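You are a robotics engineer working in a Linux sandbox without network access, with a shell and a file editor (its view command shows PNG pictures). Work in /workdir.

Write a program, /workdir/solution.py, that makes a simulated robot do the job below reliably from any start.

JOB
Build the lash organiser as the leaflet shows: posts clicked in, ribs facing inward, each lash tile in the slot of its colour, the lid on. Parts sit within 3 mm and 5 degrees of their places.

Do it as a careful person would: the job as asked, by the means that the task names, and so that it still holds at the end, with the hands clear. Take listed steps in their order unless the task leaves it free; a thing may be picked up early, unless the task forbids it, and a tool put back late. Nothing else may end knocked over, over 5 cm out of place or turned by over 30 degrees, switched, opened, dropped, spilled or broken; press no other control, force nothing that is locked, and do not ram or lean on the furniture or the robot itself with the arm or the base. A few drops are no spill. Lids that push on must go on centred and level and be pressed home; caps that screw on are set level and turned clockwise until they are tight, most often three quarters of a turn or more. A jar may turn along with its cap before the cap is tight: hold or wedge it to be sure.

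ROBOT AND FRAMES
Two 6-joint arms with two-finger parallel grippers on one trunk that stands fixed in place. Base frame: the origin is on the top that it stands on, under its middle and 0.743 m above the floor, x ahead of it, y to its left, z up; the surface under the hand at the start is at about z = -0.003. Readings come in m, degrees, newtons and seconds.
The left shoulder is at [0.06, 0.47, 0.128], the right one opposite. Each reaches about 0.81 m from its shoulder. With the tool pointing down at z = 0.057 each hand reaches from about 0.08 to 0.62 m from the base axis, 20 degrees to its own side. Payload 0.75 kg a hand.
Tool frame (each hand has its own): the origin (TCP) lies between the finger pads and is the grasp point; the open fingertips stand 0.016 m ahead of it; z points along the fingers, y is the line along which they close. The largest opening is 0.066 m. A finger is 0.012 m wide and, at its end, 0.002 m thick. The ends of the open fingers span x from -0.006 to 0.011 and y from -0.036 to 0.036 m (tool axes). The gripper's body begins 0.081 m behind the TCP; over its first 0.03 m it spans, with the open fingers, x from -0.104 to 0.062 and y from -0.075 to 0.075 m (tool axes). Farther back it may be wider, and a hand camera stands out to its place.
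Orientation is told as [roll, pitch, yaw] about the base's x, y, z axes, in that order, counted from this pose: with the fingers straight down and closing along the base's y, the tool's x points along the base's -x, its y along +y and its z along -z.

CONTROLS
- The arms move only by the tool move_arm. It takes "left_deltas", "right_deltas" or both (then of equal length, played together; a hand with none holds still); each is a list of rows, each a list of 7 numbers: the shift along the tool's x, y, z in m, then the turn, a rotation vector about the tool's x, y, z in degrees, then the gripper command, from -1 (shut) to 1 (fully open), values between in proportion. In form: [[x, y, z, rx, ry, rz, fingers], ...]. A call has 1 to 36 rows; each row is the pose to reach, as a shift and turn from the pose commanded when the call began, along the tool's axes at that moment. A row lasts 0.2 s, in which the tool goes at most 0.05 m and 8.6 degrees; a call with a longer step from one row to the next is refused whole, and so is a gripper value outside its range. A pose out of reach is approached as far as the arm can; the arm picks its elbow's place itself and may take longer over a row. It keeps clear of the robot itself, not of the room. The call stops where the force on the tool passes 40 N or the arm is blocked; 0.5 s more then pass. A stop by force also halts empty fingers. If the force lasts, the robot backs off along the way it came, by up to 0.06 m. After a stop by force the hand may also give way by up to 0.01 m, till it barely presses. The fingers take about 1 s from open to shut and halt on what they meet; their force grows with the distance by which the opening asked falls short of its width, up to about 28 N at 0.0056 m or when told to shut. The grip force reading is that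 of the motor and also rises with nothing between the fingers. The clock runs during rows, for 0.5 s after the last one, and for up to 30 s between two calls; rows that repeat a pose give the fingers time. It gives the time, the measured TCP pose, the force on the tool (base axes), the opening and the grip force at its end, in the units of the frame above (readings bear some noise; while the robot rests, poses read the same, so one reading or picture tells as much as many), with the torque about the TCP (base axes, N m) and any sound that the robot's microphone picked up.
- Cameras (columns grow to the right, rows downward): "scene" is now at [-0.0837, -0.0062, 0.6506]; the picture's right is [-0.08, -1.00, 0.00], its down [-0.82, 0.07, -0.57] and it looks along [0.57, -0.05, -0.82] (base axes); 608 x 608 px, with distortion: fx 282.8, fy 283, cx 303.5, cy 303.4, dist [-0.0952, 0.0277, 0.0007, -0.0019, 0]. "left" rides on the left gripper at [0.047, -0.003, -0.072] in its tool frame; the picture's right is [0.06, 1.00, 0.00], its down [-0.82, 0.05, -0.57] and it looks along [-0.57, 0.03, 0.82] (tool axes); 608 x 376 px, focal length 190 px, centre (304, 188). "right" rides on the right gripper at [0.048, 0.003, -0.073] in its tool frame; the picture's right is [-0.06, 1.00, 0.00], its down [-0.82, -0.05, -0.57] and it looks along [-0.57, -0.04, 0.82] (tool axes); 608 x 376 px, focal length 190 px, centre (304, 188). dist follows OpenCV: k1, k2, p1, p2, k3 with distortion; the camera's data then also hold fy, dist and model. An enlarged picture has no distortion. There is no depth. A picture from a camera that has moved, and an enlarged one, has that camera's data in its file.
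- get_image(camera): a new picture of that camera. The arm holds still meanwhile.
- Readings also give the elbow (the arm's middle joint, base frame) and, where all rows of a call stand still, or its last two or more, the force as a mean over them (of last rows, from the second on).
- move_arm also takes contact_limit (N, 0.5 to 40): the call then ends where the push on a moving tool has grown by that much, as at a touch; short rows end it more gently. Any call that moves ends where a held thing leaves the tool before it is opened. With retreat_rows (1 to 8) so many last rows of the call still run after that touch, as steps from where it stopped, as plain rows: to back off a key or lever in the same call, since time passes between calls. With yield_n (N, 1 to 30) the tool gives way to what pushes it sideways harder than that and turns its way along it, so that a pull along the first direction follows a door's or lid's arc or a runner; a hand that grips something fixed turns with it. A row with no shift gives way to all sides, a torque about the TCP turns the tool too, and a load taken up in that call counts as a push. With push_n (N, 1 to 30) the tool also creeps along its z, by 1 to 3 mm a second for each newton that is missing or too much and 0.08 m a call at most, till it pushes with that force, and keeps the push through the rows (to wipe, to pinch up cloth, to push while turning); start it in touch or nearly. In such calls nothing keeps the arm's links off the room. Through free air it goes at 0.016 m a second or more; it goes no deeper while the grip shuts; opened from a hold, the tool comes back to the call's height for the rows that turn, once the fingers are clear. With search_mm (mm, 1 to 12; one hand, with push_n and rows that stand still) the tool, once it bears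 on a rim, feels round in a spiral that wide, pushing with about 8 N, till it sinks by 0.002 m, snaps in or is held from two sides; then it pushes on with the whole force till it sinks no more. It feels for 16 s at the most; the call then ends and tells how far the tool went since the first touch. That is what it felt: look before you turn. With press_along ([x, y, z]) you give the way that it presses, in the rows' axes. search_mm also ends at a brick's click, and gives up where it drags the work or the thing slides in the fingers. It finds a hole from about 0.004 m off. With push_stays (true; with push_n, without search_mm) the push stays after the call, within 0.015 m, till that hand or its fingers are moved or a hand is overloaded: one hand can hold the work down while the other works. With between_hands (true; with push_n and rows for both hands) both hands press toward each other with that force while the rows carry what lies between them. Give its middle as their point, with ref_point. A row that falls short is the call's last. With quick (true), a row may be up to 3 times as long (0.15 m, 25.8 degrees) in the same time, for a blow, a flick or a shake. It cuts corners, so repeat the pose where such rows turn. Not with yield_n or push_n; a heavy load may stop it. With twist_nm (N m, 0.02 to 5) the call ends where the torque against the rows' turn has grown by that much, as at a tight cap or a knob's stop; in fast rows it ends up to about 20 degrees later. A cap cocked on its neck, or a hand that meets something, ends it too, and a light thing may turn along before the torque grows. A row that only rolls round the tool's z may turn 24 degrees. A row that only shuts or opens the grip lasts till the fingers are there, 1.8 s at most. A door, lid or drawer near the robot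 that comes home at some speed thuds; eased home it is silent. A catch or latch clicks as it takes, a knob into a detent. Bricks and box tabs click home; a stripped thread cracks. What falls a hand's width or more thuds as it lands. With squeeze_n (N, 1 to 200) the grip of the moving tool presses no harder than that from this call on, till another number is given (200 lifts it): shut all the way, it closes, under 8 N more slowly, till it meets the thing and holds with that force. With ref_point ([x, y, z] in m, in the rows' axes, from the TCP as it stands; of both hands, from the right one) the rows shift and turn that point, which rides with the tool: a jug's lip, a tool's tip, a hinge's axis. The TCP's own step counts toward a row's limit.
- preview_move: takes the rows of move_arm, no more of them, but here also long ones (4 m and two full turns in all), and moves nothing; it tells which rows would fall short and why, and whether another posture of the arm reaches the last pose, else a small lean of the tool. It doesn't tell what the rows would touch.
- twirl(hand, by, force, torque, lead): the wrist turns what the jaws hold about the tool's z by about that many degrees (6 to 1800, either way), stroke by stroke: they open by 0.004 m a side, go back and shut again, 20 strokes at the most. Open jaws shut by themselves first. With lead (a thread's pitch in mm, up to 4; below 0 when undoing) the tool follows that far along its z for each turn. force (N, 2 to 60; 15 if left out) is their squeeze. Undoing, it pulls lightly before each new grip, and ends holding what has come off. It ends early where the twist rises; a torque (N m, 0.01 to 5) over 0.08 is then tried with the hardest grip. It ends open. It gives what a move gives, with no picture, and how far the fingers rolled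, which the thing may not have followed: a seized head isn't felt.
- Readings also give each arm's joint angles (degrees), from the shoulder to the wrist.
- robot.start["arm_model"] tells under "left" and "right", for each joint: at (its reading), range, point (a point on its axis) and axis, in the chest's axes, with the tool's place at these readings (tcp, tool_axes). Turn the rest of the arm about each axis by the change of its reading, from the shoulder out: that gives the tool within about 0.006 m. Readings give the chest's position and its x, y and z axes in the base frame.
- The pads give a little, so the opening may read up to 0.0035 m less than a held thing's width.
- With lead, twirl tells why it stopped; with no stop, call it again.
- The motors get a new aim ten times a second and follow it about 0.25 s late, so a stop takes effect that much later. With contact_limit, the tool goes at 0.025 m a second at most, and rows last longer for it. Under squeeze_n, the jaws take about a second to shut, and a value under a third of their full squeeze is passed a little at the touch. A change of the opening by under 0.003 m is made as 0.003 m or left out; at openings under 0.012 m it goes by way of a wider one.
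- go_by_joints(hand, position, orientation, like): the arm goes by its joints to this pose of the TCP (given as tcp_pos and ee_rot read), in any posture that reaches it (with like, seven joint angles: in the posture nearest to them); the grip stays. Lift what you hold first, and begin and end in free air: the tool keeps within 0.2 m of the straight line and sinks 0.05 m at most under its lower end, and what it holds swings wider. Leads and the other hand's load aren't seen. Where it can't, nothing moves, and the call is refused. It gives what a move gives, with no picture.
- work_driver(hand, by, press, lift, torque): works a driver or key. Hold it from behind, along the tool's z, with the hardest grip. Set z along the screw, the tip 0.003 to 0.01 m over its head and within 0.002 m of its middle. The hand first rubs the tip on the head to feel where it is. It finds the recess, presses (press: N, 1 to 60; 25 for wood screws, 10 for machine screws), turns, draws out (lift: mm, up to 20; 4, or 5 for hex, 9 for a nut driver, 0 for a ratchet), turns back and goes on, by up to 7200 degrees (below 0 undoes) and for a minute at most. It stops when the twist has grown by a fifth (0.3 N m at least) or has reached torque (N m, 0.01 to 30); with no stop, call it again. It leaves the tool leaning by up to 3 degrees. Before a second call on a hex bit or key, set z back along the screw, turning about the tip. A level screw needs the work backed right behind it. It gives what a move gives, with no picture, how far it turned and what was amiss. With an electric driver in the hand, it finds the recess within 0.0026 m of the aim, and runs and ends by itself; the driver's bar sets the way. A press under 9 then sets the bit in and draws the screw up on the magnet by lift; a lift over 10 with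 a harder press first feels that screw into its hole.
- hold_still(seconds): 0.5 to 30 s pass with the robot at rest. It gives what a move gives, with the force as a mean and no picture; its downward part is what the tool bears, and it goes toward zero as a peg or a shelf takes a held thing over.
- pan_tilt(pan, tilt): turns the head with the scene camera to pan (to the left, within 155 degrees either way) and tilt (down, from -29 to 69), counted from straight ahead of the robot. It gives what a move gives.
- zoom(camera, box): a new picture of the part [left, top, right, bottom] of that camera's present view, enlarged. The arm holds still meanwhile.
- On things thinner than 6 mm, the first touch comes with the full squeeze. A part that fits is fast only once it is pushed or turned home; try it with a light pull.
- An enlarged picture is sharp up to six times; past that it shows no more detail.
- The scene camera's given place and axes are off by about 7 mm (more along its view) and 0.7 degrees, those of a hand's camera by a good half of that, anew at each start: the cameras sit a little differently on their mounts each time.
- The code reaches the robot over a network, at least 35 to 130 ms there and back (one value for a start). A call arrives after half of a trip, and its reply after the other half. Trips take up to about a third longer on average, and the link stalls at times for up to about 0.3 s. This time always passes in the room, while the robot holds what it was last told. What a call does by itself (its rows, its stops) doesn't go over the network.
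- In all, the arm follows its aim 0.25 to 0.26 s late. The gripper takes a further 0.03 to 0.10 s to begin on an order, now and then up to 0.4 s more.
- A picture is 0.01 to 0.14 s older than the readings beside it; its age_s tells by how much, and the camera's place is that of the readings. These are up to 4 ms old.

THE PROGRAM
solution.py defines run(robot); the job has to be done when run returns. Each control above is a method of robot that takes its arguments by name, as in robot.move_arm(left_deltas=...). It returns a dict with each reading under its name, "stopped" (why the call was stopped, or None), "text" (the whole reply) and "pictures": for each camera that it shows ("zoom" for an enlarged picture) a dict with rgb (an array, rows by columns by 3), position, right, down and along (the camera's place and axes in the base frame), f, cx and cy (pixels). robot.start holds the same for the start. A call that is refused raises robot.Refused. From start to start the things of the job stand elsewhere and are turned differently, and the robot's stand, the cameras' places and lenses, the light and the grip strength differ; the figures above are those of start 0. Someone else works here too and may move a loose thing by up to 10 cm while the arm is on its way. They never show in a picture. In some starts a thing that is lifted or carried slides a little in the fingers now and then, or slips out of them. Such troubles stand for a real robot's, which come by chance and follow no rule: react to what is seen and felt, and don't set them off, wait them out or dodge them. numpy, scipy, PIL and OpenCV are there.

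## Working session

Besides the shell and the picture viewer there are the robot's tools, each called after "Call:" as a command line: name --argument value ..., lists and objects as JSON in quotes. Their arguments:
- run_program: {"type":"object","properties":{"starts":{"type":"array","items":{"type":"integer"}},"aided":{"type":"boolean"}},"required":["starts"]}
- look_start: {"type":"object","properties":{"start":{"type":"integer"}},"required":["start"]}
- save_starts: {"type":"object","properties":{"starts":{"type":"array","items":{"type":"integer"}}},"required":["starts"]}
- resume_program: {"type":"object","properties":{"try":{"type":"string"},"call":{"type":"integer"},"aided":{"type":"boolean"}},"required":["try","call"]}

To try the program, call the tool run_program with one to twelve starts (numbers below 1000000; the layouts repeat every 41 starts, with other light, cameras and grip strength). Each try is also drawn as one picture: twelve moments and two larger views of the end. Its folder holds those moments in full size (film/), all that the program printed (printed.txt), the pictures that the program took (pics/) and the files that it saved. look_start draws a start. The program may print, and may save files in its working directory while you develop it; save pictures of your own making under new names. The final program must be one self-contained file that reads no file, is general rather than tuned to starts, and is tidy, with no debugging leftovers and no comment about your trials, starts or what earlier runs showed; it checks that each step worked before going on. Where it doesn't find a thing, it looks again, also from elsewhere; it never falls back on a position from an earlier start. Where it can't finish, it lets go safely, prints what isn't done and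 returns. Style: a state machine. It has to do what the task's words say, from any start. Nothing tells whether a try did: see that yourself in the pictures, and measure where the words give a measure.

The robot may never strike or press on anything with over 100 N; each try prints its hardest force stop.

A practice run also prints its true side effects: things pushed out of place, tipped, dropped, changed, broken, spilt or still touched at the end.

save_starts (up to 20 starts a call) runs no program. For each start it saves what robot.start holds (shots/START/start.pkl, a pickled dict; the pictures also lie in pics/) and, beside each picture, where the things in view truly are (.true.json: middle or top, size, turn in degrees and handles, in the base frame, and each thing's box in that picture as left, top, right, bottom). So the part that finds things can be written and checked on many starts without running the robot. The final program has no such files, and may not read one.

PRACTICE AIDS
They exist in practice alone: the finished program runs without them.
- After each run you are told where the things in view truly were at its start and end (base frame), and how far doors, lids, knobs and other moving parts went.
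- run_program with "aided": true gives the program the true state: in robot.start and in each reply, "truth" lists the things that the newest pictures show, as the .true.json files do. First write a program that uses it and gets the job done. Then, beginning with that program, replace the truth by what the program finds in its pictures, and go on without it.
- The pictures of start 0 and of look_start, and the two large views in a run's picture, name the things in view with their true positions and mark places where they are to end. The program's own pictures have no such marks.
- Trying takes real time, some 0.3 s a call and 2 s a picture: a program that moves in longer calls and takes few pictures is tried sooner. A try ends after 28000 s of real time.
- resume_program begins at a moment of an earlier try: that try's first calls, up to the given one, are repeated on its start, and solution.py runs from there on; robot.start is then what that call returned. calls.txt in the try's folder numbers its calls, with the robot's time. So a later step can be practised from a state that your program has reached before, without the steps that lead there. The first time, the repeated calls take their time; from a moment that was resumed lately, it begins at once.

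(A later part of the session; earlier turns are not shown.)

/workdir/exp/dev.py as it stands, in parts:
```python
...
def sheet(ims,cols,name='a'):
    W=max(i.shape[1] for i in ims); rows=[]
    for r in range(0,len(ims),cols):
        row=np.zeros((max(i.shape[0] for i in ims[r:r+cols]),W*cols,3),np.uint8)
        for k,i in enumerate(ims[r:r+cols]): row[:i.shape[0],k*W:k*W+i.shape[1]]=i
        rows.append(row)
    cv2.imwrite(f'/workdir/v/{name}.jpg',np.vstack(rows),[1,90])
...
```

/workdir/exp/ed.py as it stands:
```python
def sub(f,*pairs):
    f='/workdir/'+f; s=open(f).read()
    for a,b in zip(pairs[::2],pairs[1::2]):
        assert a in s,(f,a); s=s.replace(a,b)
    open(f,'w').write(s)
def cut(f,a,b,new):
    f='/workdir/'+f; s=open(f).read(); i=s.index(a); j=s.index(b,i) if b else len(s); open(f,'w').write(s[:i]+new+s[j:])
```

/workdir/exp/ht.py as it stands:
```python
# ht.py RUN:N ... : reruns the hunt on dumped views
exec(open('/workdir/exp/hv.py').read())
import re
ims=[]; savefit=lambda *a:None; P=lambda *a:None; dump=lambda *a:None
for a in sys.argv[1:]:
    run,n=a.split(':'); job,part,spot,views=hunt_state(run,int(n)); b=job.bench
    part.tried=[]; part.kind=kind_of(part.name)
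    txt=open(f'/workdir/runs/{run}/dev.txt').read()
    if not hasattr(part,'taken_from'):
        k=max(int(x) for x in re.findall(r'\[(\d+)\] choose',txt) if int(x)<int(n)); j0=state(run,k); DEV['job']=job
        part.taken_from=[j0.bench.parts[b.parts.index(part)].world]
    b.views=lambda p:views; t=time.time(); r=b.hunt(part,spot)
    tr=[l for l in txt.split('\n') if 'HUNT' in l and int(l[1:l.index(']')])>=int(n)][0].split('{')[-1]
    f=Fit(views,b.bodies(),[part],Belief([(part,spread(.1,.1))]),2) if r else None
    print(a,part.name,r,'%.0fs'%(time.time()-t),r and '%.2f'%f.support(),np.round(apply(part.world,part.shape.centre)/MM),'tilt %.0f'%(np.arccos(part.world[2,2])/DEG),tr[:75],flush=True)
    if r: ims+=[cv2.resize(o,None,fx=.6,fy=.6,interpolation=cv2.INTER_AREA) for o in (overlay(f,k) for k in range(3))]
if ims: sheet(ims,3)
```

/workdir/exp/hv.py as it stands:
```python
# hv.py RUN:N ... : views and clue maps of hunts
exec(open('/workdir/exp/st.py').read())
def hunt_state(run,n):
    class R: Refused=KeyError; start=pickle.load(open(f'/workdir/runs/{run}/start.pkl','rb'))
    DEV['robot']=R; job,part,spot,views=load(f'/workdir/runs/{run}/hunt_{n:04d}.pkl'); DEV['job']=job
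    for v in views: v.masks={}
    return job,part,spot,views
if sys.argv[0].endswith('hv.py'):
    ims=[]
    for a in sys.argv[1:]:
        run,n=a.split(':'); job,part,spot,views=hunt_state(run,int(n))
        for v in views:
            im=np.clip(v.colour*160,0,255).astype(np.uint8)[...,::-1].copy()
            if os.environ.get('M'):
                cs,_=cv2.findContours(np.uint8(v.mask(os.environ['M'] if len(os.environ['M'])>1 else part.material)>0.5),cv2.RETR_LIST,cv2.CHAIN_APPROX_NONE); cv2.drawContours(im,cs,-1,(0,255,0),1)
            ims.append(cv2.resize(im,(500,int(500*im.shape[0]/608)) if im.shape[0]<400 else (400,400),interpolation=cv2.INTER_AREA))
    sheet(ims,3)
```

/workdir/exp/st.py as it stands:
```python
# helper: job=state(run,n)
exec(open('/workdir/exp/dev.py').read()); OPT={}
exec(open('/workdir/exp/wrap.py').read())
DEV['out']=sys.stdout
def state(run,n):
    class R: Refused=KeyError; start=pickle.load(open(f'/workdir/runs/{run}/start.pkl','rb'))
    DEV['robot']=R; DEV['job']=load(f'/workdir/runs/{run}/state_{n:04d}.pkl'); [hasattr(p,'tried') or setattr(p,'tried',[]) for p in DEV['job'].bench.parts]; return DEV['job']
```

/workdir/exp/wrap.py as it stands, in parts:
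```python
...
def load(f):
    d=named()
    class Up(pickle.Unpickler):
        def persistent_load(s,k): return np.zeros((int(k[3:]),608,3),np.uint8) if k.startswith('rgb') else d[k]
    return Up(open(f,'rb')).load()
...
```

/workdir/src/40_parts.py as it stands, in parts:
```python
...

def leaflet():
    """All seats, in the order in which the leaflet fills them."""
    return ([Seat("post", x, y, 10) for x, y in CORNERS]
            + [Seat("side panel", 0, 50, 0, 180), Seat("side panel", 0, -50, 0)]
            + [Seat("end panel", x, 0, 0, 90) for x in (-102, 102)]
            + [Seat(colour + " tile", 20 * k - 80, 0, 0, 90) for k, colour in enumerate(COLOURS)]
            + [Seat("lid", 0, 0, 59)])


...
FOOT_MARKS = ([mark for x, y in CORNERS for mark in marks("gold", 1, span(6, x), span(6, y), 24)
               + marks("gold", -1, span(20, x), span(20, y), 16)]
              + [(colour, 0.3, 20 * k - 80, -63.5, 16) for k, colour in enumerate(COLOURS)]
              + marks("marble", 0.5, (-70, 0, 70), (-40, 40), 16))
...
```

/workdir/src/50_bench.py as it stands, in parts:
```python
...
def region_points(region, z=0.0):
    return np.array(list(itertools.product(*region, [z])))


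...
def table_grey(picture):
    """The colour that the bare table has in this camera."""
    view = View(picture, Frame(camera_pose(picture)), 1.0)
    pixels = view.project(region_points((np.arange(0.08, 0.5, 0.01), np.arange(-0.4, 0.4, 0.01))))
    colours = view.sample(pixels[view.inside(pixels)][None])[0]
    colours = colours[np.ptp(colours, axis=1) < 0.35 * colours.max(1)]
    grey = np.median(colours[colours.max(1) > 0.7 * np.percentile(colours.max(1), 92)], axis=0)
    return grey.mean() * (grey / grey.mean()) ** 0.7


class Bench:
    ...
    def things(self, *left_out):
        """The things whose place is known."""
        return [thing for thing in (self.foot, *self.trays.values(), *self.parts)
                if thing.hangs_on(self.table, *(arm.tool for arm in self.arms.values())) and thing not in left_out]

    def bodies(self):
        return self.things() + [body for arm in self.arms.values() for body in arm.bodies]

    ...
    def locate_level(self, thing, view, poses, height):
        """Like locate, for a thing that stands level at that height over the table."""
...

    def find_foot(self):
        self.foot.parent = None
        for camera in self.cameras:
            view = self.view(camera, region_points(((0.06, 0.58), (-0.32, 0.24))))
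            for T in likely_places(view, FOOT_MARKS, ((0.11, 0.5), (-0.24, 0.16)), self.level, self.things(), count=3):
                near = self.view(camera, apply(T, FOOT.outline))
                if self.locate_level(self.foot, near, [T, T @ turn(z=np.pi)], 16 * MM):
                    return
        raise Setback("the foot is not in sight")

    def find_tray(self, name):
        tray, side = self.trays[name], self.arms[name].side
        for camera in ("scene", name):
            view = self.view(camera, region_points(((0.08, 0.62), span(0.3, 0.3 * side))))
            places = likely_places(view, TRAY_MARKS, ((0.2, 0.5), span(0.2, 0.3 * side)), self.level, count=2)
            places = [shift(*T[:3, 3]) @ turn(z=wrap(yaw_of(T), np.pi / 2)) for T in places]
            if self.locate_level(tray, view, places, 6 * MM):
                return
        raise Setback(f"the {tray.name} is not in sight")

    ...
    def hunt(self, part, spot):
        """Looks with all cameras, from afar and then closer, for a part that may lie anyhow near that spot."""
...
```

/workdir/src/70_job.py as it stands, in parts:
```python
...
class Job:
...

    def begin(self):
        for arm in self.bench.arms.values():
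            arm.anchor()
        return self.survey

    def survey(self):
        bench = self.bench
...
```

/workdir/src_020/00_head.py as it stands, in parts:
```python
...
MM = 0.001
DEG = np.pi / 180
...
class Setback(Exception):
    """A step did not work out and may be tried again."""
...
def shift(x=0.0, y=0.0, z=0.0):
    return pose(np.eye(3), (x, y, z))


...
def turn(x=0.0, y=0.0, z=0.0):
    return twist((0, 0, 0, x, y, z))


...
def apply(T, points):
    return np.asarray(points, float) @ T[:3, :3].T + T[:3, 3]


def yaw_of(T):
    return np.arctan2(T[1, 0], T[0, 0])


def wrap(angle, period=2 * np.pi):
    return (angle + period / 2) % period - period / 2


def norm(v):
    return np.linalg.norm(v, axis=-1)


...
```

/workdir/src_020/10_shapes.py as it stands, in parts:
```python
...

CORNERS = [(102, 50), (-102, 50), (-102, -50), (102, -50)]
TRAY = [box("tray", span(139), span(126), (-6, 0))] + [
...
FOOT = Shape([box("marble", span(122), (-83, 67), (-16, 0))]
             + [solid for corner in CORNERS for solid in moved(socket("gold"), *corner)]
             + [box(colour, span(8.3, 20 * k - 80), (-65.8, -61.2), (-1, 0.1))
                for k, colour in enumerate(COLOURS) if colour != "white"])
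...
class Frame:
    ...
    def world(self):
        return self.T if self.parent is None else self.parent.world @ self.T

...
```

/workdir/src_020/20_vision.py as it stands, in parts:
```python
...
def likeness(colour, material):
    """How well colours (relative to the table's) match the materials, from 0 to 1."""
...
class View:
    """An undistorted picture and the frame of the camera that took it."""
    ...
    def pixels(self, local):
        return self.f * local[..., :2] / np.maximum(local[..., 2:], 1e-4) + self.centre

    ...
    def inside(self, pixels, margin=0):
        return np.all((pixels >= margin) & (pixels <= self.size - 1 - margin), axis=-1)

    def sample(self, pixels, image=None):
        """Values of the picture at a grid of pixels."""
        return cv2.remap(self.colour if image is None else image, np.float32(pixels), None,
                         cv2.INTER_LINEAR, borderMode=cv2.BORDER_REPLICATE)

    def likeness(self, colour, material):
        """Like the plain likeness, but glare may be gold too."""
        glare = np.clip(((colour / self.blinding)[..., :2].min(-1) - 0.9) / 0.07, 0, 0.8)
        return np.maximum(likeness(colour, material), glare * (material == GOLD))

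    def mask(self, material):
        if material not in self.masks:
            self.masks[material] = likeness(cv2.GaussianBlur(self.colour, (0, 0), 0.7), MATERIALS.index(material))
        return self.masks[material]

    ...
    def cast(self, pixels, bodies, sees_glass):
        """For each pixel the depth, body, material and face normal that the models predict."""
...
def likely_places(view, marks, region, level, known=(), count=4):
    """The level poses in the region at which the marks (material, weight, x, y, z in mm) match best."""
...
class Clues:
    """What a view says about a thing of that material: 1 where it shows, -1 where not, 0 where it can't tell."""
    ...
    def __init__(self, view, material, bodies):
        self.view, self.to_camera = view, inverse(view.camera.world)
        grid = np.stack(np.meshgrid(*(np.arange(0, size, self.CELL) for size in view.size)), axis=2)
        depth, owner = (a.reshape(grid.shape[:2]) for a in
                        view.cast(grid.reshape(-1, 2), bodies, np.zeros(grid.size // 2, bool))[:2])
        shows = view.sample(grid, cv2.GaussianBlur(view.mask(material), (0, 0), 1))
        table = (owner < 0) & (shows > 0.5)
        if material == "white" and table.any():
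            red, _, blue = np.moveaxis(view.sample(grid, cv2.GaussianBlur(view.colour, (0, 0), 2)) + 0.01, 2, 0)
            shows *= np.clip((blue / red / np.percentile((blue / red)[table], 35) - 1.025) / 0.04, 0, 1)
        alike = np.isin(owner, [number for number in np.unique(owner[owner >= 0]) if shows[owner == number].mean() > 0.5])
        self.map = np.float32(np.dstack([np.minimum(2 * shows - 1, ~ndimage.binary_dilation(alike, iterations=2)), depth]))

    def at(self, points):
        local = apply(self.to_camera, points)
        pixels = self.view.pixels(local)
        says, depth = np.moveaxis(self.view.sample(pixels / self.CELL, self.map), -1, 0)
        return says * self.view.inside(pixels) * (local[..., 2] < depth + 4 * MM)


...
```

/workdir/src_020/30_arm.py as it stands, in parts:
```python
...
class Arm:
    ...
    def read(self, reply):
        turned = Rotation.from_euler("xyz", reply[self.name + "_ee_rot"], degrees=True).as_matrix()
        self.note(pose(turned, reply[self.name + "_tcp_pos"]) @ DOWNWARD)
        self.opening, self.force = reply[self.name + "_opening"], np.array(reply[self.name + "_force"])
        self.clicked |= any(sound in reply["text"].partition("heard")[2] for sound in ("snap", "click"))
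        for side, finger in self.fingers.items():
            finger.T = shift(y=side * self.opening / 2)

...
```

```bash
cd /workdir && ./lg 021_start125 863 890 'xx' | head -30; ./lg 021_start134 846 880 'xx' | head -30; ls runs/021_start125/pics | sort -n | tail -30 | tr '\n' ' '
```

```text
[863] poise calls 1 above 6.6 [1.9 -0.4 6.7]
[864] dip [1.2 0.2 1.0] F [-2.8 0.3 3.1]
[866] grip 3.8 [1.0 -0.0 1.0]
[867] INJECT drop teal tile [371.9 358.2 141.4]
[870] carry 
[870] SETBACK Setback('the teal tile has slipped out')
[870] recover 
[871] survey 
[874] fit ok sup 0.8 sur 0.9 n 1127 foot:0.8/70
[875] fit ok sup 0.8 sur 0.9 n 1120 foot:0.8/52
[887] SETBACK Setback('the foot is not in sight')
[887] recover 
[887] survey 
[888] fit ok sup 0.8 sur 0.6 n 781 
[889] fit ok sup 0.9 sur 0.6 n 598 
[846] fit ok sup 0.8 sur 2.0 n 3099 foot:0.9/302 panel tray:0.3/120 *purple tile:0.8/204
[846] settled purple tile [-0.5 -0.1 -0.0 0.1 -0.0 -0.2]
[846] choose done 14 foot [248.9 -48.3 6.4] -146.0 t=2041 cpu=101
[846] pick blue tile at [378.1 210.4 -3.3] axis [0. -0.0 1. ] left pads [0. 0. 50.] tilt -20 open 13 q [-33. 27. 86. -12. 83. 146.]
[849] fit ok sup 0.8 sur 1.7 n 794 foot:0.8/37 *blue tile:0.8/44
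[852] poise calls 1 above 7.6 [1.1 -0.3 7.6]
[853] dip [0.0 0.4 0.6] F [-8.3 4.6 0.4]
[855] grip 3.9 [0.5 0.1 1.1]
[856] INJECT drop blue tile [379.6 209.5 111.2]
[859] carry 
[859] SETBACK Setback('the blue tile has slipped out')
[859] recover 
[861] survey 
[864] fit ok sup 0.8 sur 0.8 n 949 foot:0.8/47
[865] fit ok sup 0.8 sur 0.7 n 997 foot:0.8/66
[877] SETBACK Setback('the foot is not in sight')
[877] recover 
[877] survey 
[878] fit ok sup 0.8 sur 0.7 n 667 
[879] fit ok sup 0.9 sur 0.4 n 487 
1017_zoom.json 1017_zoom.png 1018_zoom.json 1018_zoom.png 1019_zoom.json 1019_zoom.png 1020_zoom.json 1020_zoom.png 1021_zoom.json 1021_zoom.png 1022_zoom.json 1022_zoom.png 1023_zoom.json 1023_zoom.png 1024_zoom.json 1024_zoom.png 1025_zoom.json 1025_zoom.png 1026_zoom.json 1026_zoom.png 1027_zoom.json 1027_zoom.png 1028_zoom.json 1028_zoom.png 1029_zoom.json 1029_zoom.png 1030_zoom.json 1030_zoom.png 1031_zoom.json 1031_zoom.png 
```

```bash
cd /workdir && cat > exp/ff.py <<'E'
# ff.py RUN STATE N : pictures of calls N+1.. 
exec(open('/workdir/exp/st.py').read())
def pictures(run):
    d='/workdir/runs/'+run; log=pickle.load(open(d+'/log.pkl','rb'))
    fs=sorted([f for f in glob.glob(d+'/pics/*.png') if '/000_' not in f],key=lambda f:int(os.path.basename(f).split('_')[0])); out={}
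    for i,(n,k,r) in enumerate(log):
        for c,p in r['pictures'].items(): out[i+1]=(k.get('camera'),p,fs.pop(0))
    return out
if sys.argv[0].endswith('ff.py'):
    ims=[]
    for run,n in (('021_start125',876),('021_start134',866)):
        ps=pictures(run)
        for k in (0,1,2,3): ims.append(cv2.resize(cv2.imread(ps[n+k][2]),None,fx=.6,fy=.6,interpolation=cv2.INTER_AREA))
    sheet(ims,4)
E
python3 exp/ff.py
```

```text
(no output)
```

View /workdir/v/a.jpg

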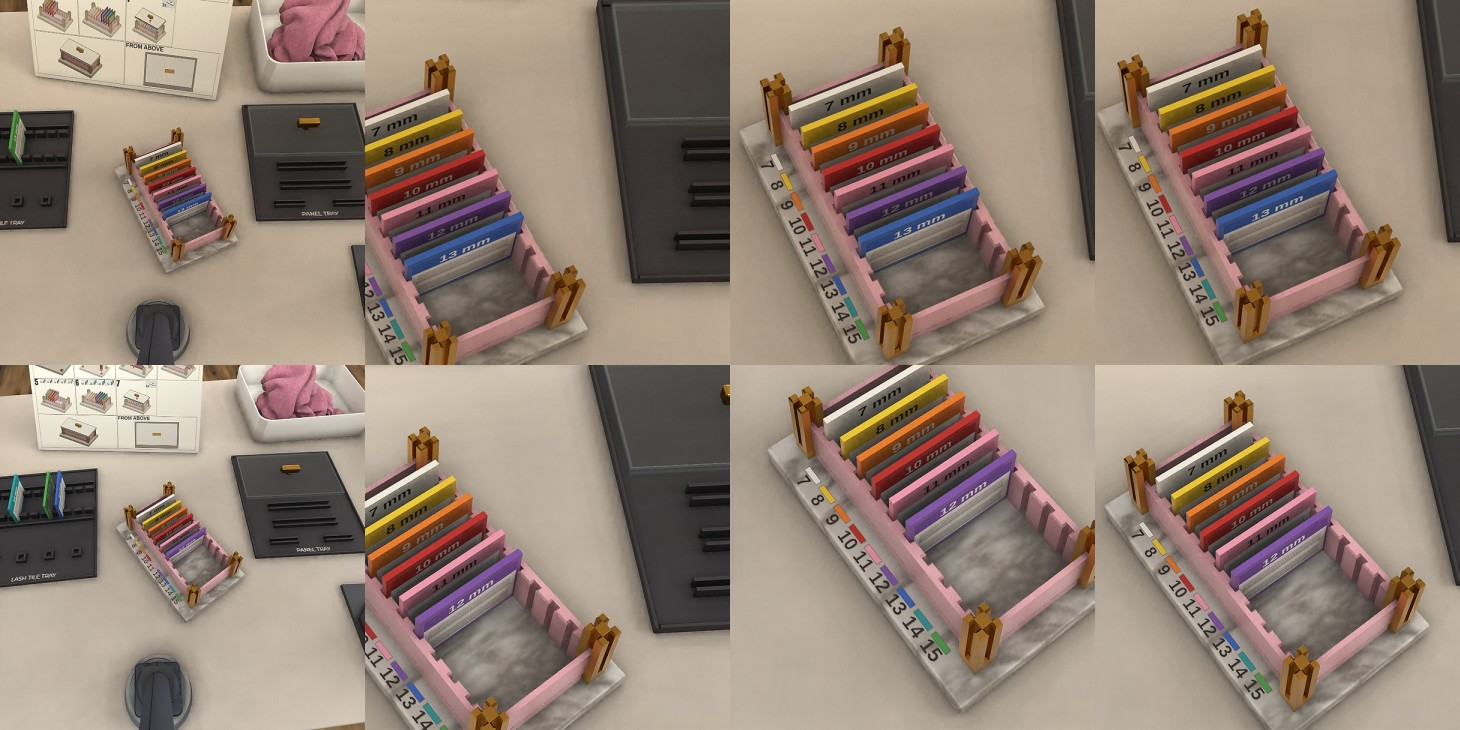

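```bash
cd /workdir && cp -r src src_021 && python3 - <<'E'
exec(open('exp/ed.py').read())
cut('src/50_bench.py','    def find_foot(self):','    def find_tray','''    def find_foot(self):
        """Finds the foot by its sockets and colour strip, and by the tops of the parts that are in it."""
        signs = FOOT_MARKS + [mark for seat in self.seats if seat.part is not None for mark in seat.top_marks()]
        last_seen = shift(*self.foot.T[:2, 3], self.level) @ turn(z=yaw_of(self.foot.T))
        self.foot.parent = None
        for camera in self.cameras:
            view = self.view(camera, region_points(((0.06, 0.58), (-0.32, 0.24))))
            places = likely_places(view, signs, ((0.11, 0.5), (-0.24, 0.16)), self.level, self.things(), count=3)
            for T in places + [last_seen]:
                near = self.view(camera, apply(T, FOOT.outline))
                if self.locate_level(self.foot, near, [T, T @ turn(z=np.pi)], FOOT_HEIGHT):
                    return
        raise Setback("the foot is not in sight")

''')
sub('src/40_parts.py','''

def leaflet():''','''
    def top_marks(self):
        """Marks for the top of the part that is in this seat."""
        half, centre = self.part.shape.half, self.part.shape.centre
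        points = apply(shift(z=FOOT_HEIGHT) @ self.T, [centre + half * (share, 0, 0.95) for share in (-0.7, 0, 0.7)])
        return [(self.part.material, 0.4, *point) for point in np.rint(points / MM)]


def leaflet():''')
sub('src/10_shapes.py','CORNERS = [','FOOT_HEIGHT = 16 * MM\nCORNERS = [')
E
cat > exp/ff2.py <<'E'
exec(open('/workdir/exp/ff.py').read())
import re
savefit=lambda *a:None
# every survey after the start in the given runs: error of the first candidate
for d in sorted(glob.glob('/workdir/runs/021_*')):
    run=os.path.basename(d)
    if not os.path.exists(d+'/log.pkl') or run.endswith('128'): continue
    txt=open(d+'/dev.txt').read(); ps=pictures(run); ch=[int(x) for x in re.findall(r'\[(\d+)\] choose',txt)]; out=[]; used=set()
    for n in [int(x) for x in re.findall(r'\[(\d+)\] survey',txt)][1:]:
        k=max(c for c in ch if c<=n)
        if k in used: continue
        used.add(k); job=state(run,k); b=job.bench
        m=[i for i in sorted(ps) if i>n][2]; cam,p,f=ps[m]; p['rgb']=cv2.imread(f)[...,::-1].copy()
        v=View(p,b.cameras[cam],b.greys[cam]); F=b.foot.world; b.foot.parent=None
        signs=FOOT_MARKS+[mk for s in b.seats if s.part is not None for mk in s.top_marks()]
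        o=''
        for sg in (FOOT_MARKS,signs):
            pl=likely_places(v,sg,((0.11,0.5),(-0.24,0.16)),b.level,b.things(),count=1)
            o+=' %.0f/%.0f'%(norm((pl[0]-F)[:2,3])/MM,wrap(yaw_of(pl[0])-yaw_of(F),np.pi)/DEG) if pl else ' none'
        out.append('%d:'%sum(s.part is not None for s in b.seats)+o)
    print(run,' | '.join(out),flush=True)
E
cd v && python3 ../exp/ff2.py
```

```text
021_start123 4: 3/-1 0/-1 | 5: 2/-1 1/-1 | 6: 23/-1 4/-1 | 8: 23/-1 5/-1 | 12: 26/-1 5/-1 | 15: 96/-1 4/-1 | 17: 99/-1 1/-1 | 17: 99/-1 1/-1
021_start124 4: 1/1 3/1 | 5: 1/1 3/1 | 6: 4/1 3/1 | 8: 4/1 3/1 | 9: 1/1 1/1 | 10: 1/1 3/1
021_start125 0: 74/-2 74/-2 | 4: 1/-1 1/-1 | 5: 2/-2 2/-2 | 6: 2/-2 2/-2 | 8: 2/-2 2/-2 | 12: 2/-2 2/-2 | 15: 120/-2 2/-2
021_start126 4: 3/-2 2/-2 | 5: 3/-2 2/-2 | 7: 3/-2 3/-2 | 8: 3/-2 3/-2 | 11: 6/-1 1/-1 | 12: 4/-1 2/-1 | 12: 3/-2 1/-2 | 12: 3/-2 1/-2 | 12: 3/-2 1/-2 | 12: 3/-2 1/-2 | 12: 3/-2 1/-2 | 12: 3/-2 1/-2
021_start127 3: 2/2 2/2 | 4: 4/-2 3/2 | 5: 7/-2 3/2 | 7: 23/-2 3/2 | 8: 23/-2 3/2 | 14: 90/2 2/2 | 14: 90/2 2/2 | 14: 90/2 2/2 | 14: 90/2 2/2 | 14: 90/2 2/2 | 16: 94/-2 2/2
021_start129 4: 0/0 3/0 | 5: 0/0 3/0 | 7: 0/0 3/0 | 8: 0/0 3/0 | 12: 0/0 3/0 | 15: 3/0 3/0
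021_start130 4: 4/-2 3/-2 | 5: 14/2 3/-2 | 6: 14/2 3/-2 | 8: 14/2 3/-2 | 14: 94/2 3/-2 | 16: 95/-2 2/2
021_start131 4: 1/-0 3/-0 | 5: 1/-0 3/-0 | 5: 1/-0 4/-0 | 6: 1/-1 3/-1 | 13: 3/-0 3/-0 | 15: 3/-0 3/-0 | 16: 106/-0 3/-0
021_start132 4: 3/-2 4/2 | 5: 3/-2 4/2 | 7: 3/-2 2/-2 | 8: 3/-2 4/2 | 12: 6/-2 1/-2 | 14: 3/-2 3/2
021_start134 0: 62/-6 62/-6 | 4: 2/-2 1/-2 | 5: 6/2 1/-2 | 6: 6/2 1/2 | 8: 6/2 1/2 | 11: 40/-30 3/-2 | 14: 120/-2 3/-2
021_start95 4: 1/-1 1/-1 | 5: 1/-1 1/-1 | 6: 20/-1 4/-1 | 10: 26/-1 4/-1 | 12: 23/-1 4/-1 | 14: 93/-1 4/-1 | 17: 92/-1 1/-1
```

```bash
cd /workdir && python3 - <<'E'
exec(open('exp/ed.py').read())
sub('src/50_bench.py','''    colours = view.sample(pixels[view.inside(pixels)][None])[0]
    colours = colours[np.ptp(colours, axis=1) < 0.35 * colours.max(1)]
    grey = np.median(colours[colours.max(1) > 0.7 * np.percentile(colours.max(1), 92)], axis=0)
''','''    inside = view.inside(pixels)
    colours = view.sample((pixels[inside] if inside.any() else pixels)[None])[0]
    saturation = np.ptp(colours, axis=1) / np.maximum(colours.max(1), 1)
    colours = colours[saturation <= max(0.35, np.percentile(saturation, 10))]
    grey = np.median(colours[colours.max(1) >= 0.7 * np.percentile(colours.max(1), 92)], axis=0)
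''')
sub('src/70_job.py','''    def begin(self):
''','''    def begin(self):
        """Moves nothing unless the head, which faces the work, looks down on the top that the robot stands on."""
        if self.bench.cameras["scene"].world[2, 2] > -0.3:
            print("The parts are not on the robot's table.")
            return None
''')
E
cd v; python3 ../exp/ht.py 021_start126:709 021_start126:712 021_start126:720; ls ../runs/021_start126/hunt*; ../lg 021_start126 690 900 'fit|poise|dip' | grep -E 'HUNT|SETB|STOP|pick'
```

```text
021_start126:709 pink tile True 3s 0.55 [352. 246.  49.] tilt 162 '([0.351, 0.268, 0.037], 7.0, 53)'}
021_start126:712 pink tile False 3s False [352. 282. 167.] tilt 1 '([0.351, 0.268, 0.037], 7.0, 53)'}
021_start126:720 pink tile False 3s False [352. 282. 167.] tilt 1 '([0.351, 0.268, 0.037], 7.0, 53)'}
../runs/021_start126/hunt_0246.pkl
../runs/021_start126/hunt_0249.pkl
../runs/021_start126/hunt_0321.pkl
../runs/021_start126/hunt_0324.pkl
../runs/021_start126/hunt_0431.pkl
../runs/021_start126/hunt_0434.pkl
../runs/021_start126/hunt_0496.pkl
../runs/021_start126/hunt_0499.pkl
../runs/021_start126/hunt_0642.pkl
../runs/021_start126/hunt_0645.pkl
../runs/021_start126/hunt_0709.pkl
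../runs/021_start126/hunt_0712.pkl
../runs/021_start126/hunt_0717.pkl
../runs/021_start126/hunt_0720.pkl
[697] SETBACK Setback('the pink tile has slipped out')
[712] HUNT pink tile False [0.3 0.2] [352.2 282.1 166.8] up [0.0 0.0 1. ] {'([0.3, 0.2, 0.0], 7.0, 53)'}
[720] HUNT pink tile False [0.3 0.3 ] [352.2 282.1 166.8] up [0.0 0.0 1. ] {'([0.3, 0.2, 0.0], 7.0, 53)'}
[728] HUNT pink tile False [0.1 0.3 ] [352.2 282.1 166.8] up [0.0 0.0 1. ] {'([0.3, 0.2, 0.0], 7.0, 53)'}
[736] HUNT pink tile False [0.3 0.0] [352.2 282.1 166.8] up [0.0 0.0 1. ] {'([0.3, 0.2, 0.0], 7.0, 53)'}
[744] HUNT pink tile False [0.1 0.0] [352.2 282.1 166.8] up [0.0 0.0 1. ] {'([0.3, 0.2, 0.0], 7.0, 53)'}
[752] HUNT pink tile False [0.3 -0.2 ] [352.2 282.1 166.8] up [0.0 0.0 1. ] {'([0.3, 0.2, 0.0], 7.0, 53)'}
[760] HUNT pink tile False [0.1 -0.2 ] [352.2 282.1 166.8] up [0.0 0.0 1. ] {'([0.3, 0.2, 0.0], 7.0, 53)'}
[768] HUNT pink tile False [0.3 -0.4] [352.2 282.1 166.8] up [0.0 0.0 1. ] {'([0.3, 0.2, 0.0], 7.0, 53)'}
[776] HUNT pink tile False [0.1 -0.4] [352.2 282.1 166.8] up [0.0 0.0 1. ] {'([0.3, 0.2, 0.0], 7.0, 53)'}
[776] SETBACK Setback('no pink tile is in sight')
[790] HUNT pink tile False [0.3 0.2] [352.2 282.1 166.8] up [0.0 0.0 1. ] {'([0.3, 0.2, 0.0], 7.0, 53)'}
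[798] HUNT pink tile False [0.3 0.3 ] [352.2 282.1 166.8] up [0.0 0.0 1. ] {'([0.3, 0.2, 0.0], 7.0, 53)'}
[806] HUNT pink tile False [0.1 0.3 ] [352.2 282.1 166.8] up [0.0 0.0 1. ] {'([0.3, 0.2, 0.0], 7.0, 53)'}
[814] HUNT pink tile False [0.3 0.0] [352.2 282.1 166.8] up [0.0 0.0 1. ] {'([0.3, 0.2, 0.0], 7.0, 53)'}
[822] HUNT pink tile False [0.1 0.0] [352.2 282.1 166.8] up [0.0 0.0 1. ] {'([0.3, 0.2, 0.0], 7.0, 53)'}
[830] HUNT pink tile False [0.3 -0.2 ] [352.2 282.1 166.8] up [0.0 0.0 1. ] {'([0.3, 0.2, 0.0], 7.0, 53)'}
[838] HUNT pink tile False [0.1 -0.2 ] [352.2 282.1 166.8] up [0.0 0.0 1. ] {'([0.3, 0.2, 0.0], 7.0, 53)'}
[846] HUNT pink tile False [0.3 -0.4] [352.2 282.1 166.8] up [0.0 0.0 1. ] {'([0.3, 0.2, 0.0], 7.0, 53)'}
[854] HUNT pink tile False [0.1 -0.4] [352.2 282.1 166.8] up [0.0 0.0 1. ] {'([0.3, 0.2, 0.0], 7.0, 53)'}
[854] SETBACK Setback('no pink tile is in sight')
[868] HUNT pink tile True [0.3 0.2] [351.3 278.8 36.1] up [-0. 0.7 0.6] {'([0.3, 0.2, 0.0], 7.0, 53)'}
[868] pick green tile at [355.7 232.4 3.2] axis [0. -0. 1.] left pads [0. 0. 50.] tilt -20 open 10 q [-32. 21. 96. -13. 80. 145.]
[899] HUNT green tile True [0.0 0.1] [71.1 178.7 29.8] up [0. -0.0 1. ] {'([0.0, 0.1, 0.0], 89.0, 0)'}
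[899] pick pink tile at [354.6 254.2 16.1] axis [-0.1 0.7 0.6] left pads [33. 3. 32.] tilt 45 open 66 q [-69. 18. 125. 56. 73. 85.]
```

View /workdir/v/a.jpg

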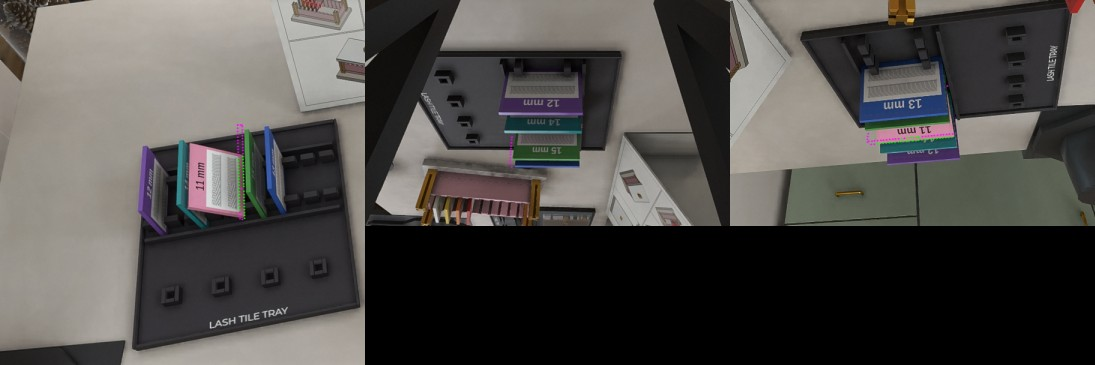

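```bash
cd /workdir && cat > exp/ht2.py <<'E'
exec(open('/workdir/exp/hv.py').read())
savefit=lambda *a:None; P=lambda *a:None; dump=lambda *a:None
_lp=likely_poses
def likely_poses(*a,**k):
    r=_lp(*a,**k)
    for T in r: print('   ',np.round(T[:3,3]/MM),'z',np.round(T[:3,2],2),'x',np.round(T[:3,0],2))
    return r
for a in sys.argv[1:]:
    run,n=a.split(':'); job,part,spot,views=hunt_state(run,int(n)); b=job.bench
    b.views=lambda p:views; r=b.hunt(part,spot); print(a,r)
E
cd v; python3 ../exp/ht2.py 021_start126:709 021_start126:712 021_start126:717 021_start126:720 | awk '!s[$0]++'
```

```text
    [352. 255.  22.] z [-0.27 -0.06  0.96] x [0.96 0.02 0.27]
    [354. 256.  17.] z [-0.16 -0.5   0.85] x [-0.98 -0.05 -0.21]
    [351. 254.  22.] z [-0.16 -0.49  0.86] x [0.97 0.07 0.22]
    [355. 258.  12.] z [ 0.04 -0.5   0.86] x [0.99 0.13 0.02]
    [354. 256.  17.] z [ 0.06 -0.58  0.81] x [0.99 0.11 0.01]
    [355. 258.  16.] z [-0.3  -0.04  0.95] x [0.95 0.03 0.3 ]
    [351. 252.  29.] z [ 0.   -0.52  0.85] x [0.99 0.09 0.05]
    [355. 259.  12.] z [ 0.12 -0.66  0.74] x [-0.99 -0.14  0.03]
021_start126:709 True
    [355. 256.  17.] z [-0.09 -0.53  0.84] x [-0.99 -0.07 -0.15]
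    [349. 253.  26.] z [-0.06 -0.62  0.78] x [-0.99 -0.08 -0.14]
    [361. 259.  14.] z [ 0.03 -0.59  0.81] x [-0.99 -0.13 -0.05]
    [355. 258.  14.] z [ 0.14 -0.58  0.8 ] x [-0.99 -0.14  0.07]
    [351. 254.  23.] z [-0.13 -0.08  0.99] x [-0.99 -0.06 -0.14]
    [356. 257.  16.] z [-0.21 -0.08  0.97] x [0.97 0.08 0.22]
    [358. 258.  15.] z [-0.1  -0.56  0.82] x [-0.99 -0.06 -0.16]
    [352. 254.  22.] z [-0.22  0.11  0.97] x [0.98 0.05 0.21]
021_start126:712 False
    [353. 256.  20.] z [-0.15 -0.62  0.77] x [-0.98 -0.03 -0.22]
    [355. 256.  21.] z [-0.18 -0.13  0.98] x [-0.98 -0.05 -0.18]
    [361. 257.  14.] z [-0.05 -0.05  1.  ] x [1.   0.09 0.05]
    [356. 258.  13.] z [-0.31 -0.04  0.95] x [-0.95 -0.02 -0.31]
    [355. 257.  17.] z [-0.04 -0.08  1.  ] x [-0.99 -0.11 -0.05]
    [354. 255.  22.] z [-0.23  0.14  0.96] x [0.97 0.08 0.22]
    [361. 257.  18.] z [ 0.07 -0.54  0.84] x [ 0.99  0.12 -0.01]
    [343. 255.  17.] z [-0.34 -0.6   0.73] x [-0.91  0.04 -0.4 ]
021_start126:717 False
    [356. 257.  14.] z [-0.06 -0.66  0.75] x [-0.99 -0.05 -0.12]
    [354. 255.  20.] z [-0.16 -0.01  0.99] x [-0.99 -0.05 -0.16]
    [353. 255.  20.] z [-0.13 -0.45  0.89] x [0.98 0.07 0.18]
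    [361. 257.  15.] z [-0.02  0.1   1.  ] x [0.99 0.11 0.01]
    [355. 256.  16.] z [ 0.07 -0.66  0.74] x [-1.   -0.09  0.01]
    [355. 257.  16.] z [-0.13 -0.62  0.78] x [-0.98 -0.03 -0.19]
    [354. 257.  14.] z [0.04 0.01 1.  ] x [ 0.99  0.11 -0.05]
    [360. 259.  11.] z [ 0.02 -0.6   0.8 ] x [-1.   -0.09 -0.04]
021_start126:720 False
```

```bash
cd /workdir/v && cat > ../exp/cl.py <<'E'
exec(open('/workdir/exp/hv.py').read())
ims=[]
for a in sys.argv[1:]:
    run,n=a.split(':'); job,part,spot,views=hunt_state(run,int(n)); b=job.bench; part.parent=None
    for v in views: ims.append(cv2.resize(np.clip(v.colour*160,0,255).astype(np.uint8)[...,::-1],None,fx=.7,fy=.7))
    for v in views:
        c=Clues(v,part.material,b.bodies()); m=np.uint8(127+127*c.map[...,0]); ims.append(cv2.resize(np.dstack([m]*3),None,fx=2.1,fy=2.1))
sheet(ims,3)
E
python3 ../exp/cl.py 021_start126:712
```

```text
(no output)
```

View /workdir/v/a.jpg

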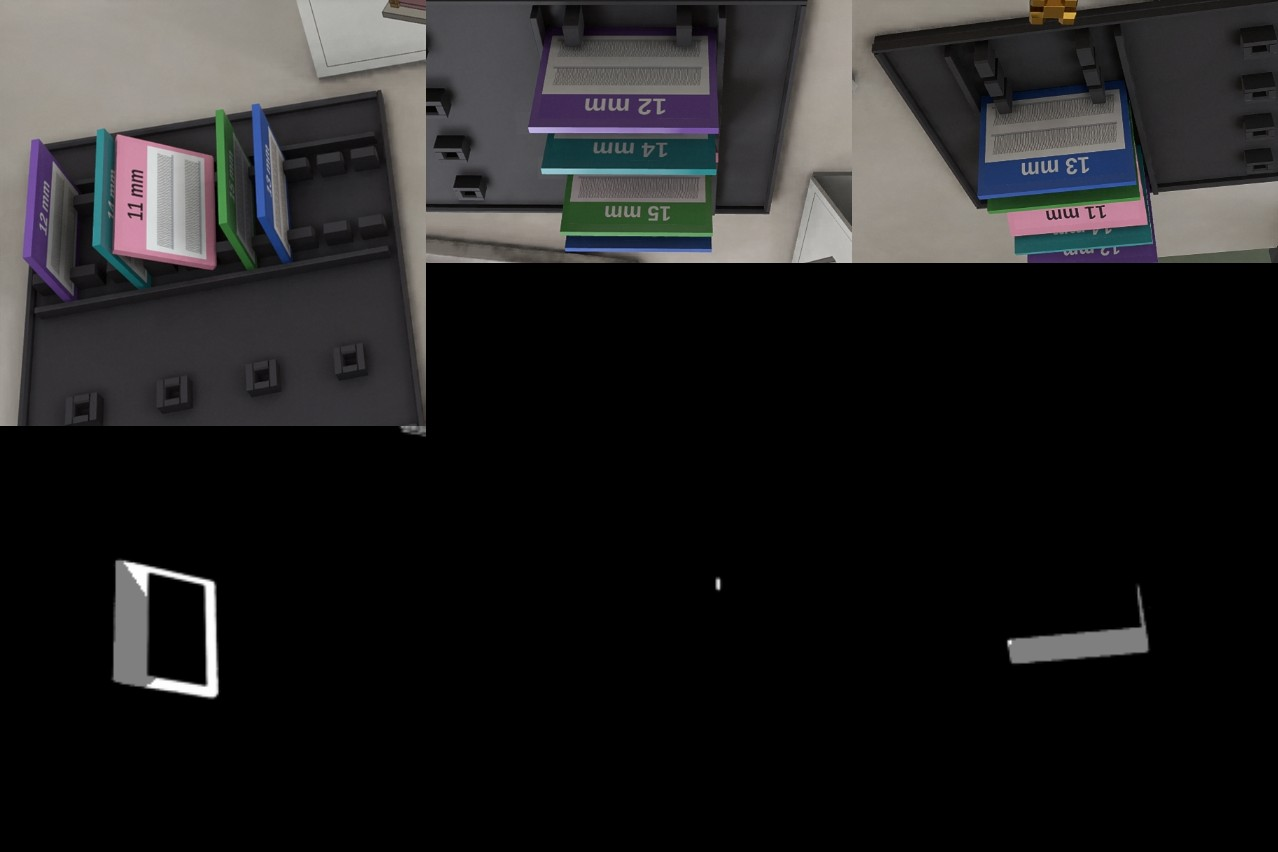

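```bash
cd /workdir && python3 - <<'E'
exec(open('exp/ed.py').read())
cut('src/20_vision.py','        depth, owner = (a.reshape(grid.shape[:2]) for a in','    def at(self, points):','''        depth, owner, made_of = (a.reshape(grid.shape[:2]) for a in
                                 view.cast(grid.reshape(-1, 2), bodies, np.zeros(grid.size // 2, bool))[:3])
        colour = view.sample(grid, cv2.GaussianBlur(view.colour, (0, 0), 2))
        shows = view.sample(grid, cv2.GaussianBlur(view.mask(material), (0, 0), 1))
        table = (owner < 0) & (shows > 0.5)
        if material == "white" and table.any():
            blueness = (colour[..., 2] + 0.01) / (colour[..., 0] + 0.01)
            shows *= np.clip((blueness / np.percentile(blueness[table], 35) - 1.025) / 0.04, 0, 1)
        shared = shows if material == "white" else shows * view.likeness(colour, made_of)
        alike = np.isin(owner, [body for body in np.unique(owner[owner >= 0]) if shared[owner == body].mean() > 0.45])
        says = np.minimum(2 * shows - 1, ~ndimage.binary_dilation(alike, iterations=2))
        self.map = np.float32(np.dstack([says, depth]))

''')
E
cat > exp/htall.py <<'E'
# htall.py PART NPARTS : rerun all dumped second-pass hunts, compare with truth
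exec(open('/workdir/exp/hv.py').read())
import re
savefit=lambda *a:None; P=lambda *a:None; dump=lambda *a:None
cases=[]
for d in sorted(glob.glob('/workdir/runs/021_*')):
    txt=open(d+'/dev.txt').read()
    for m in re.finditer(r'\[(\d+)\] +HUNT ([a-z ]+) (True|False) \[.*?\] \[(.*?)\] up \[(.*?)\] (.*)',txt):
        if os.path.exists(d+'/hunt_%04d.pkl'%int(m[1])): cases.append((os.path.basename(d),int(m[1]),m[3]=='True',np.array(m[4].split(),float),np.array(m[5].split(),float),m[6]))
same=0
for run,n,was,c,up,tr in cases[int(sys.argv[1])::int(sys.argv[2])]:
    job,part,spot,views=hunt_state(run,n); b=job.bench; b.views=lambda p:views; r=b.hunt(part,spot)
    c2=apply(part.world,part.shape.centre)/MM
    if r!=was or r and (norm(c2-c)>4 or abs(part.world[2,2]-up[2])>0.1): print(run,n,part.name,was,'->',r,np.round(c),np.round(c2),up[2],'%.2f'%part.world[2,2],tr[:70],flush=True)
    else: same+=1
print('same',same)
E
cd v; (OMP_NUM_THREADS=1 python3 ../exp/htall.py 0 2 > h0.txt 2>&1 &  OMP_NUM_THREADS=1 python3 ../exp/htall.py 1 2 > h1.txt 2>&1; wait); cat h0.txt h1.txt
```

```text
021_start126 712 pink tile False -> True [352. 282. 167.] [351. 279.  37.] 1.0 0.60 {'([0.351, 0.268, 0.037], 7.0, 53)'}
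same 34
021_start125 556 white tile True -> False [341. 317.  39.] [374. 311. 127.] 0.96 1.00 {'([0.343, 0.321, 0.039], 1.0, 17)'}
021_start126 720 pink tile False -> True [352. 282. 167.] [351. 279.  37.] 1.0 0.60 {'([0.351, 0.268, 0.037], 7.0, 53)'}
same 33
```

```bash
cd /workdir/v && python3 ../exp/ht.py 021_start125:553 021_start125:556; sed -i 's/.mean() > 0.45\])/.mean() > 0.5])/' ../src/20_vision.py;  python3 ../exp/ht.py 021_start125:553 021_start125:556; python3 ../exp/cl.py 021_start125:556
```

```text
021_start125:553 white tile True 3s 0.90 [341. 317.  39.] tilt 17 '([0.343, 0.321, 0.039], 1.0, 17)'}
021_start125:556 white tile False 3s False [374. 311. 127.] tilt 1 '([0.343, 0.321, 0.039], 1.0, 17)'}
021_start125:553 white tile True 3s 0.90 [341. 317.  39.] tilt 17 '([0.343, 0.321, 0.039], 1.0, 17)'}
021_start125:556 white tile False 3s False [374. 311. 127.] tilt 1 '([0.343, 0.321, 0.039], 1.0, 17)'}
```

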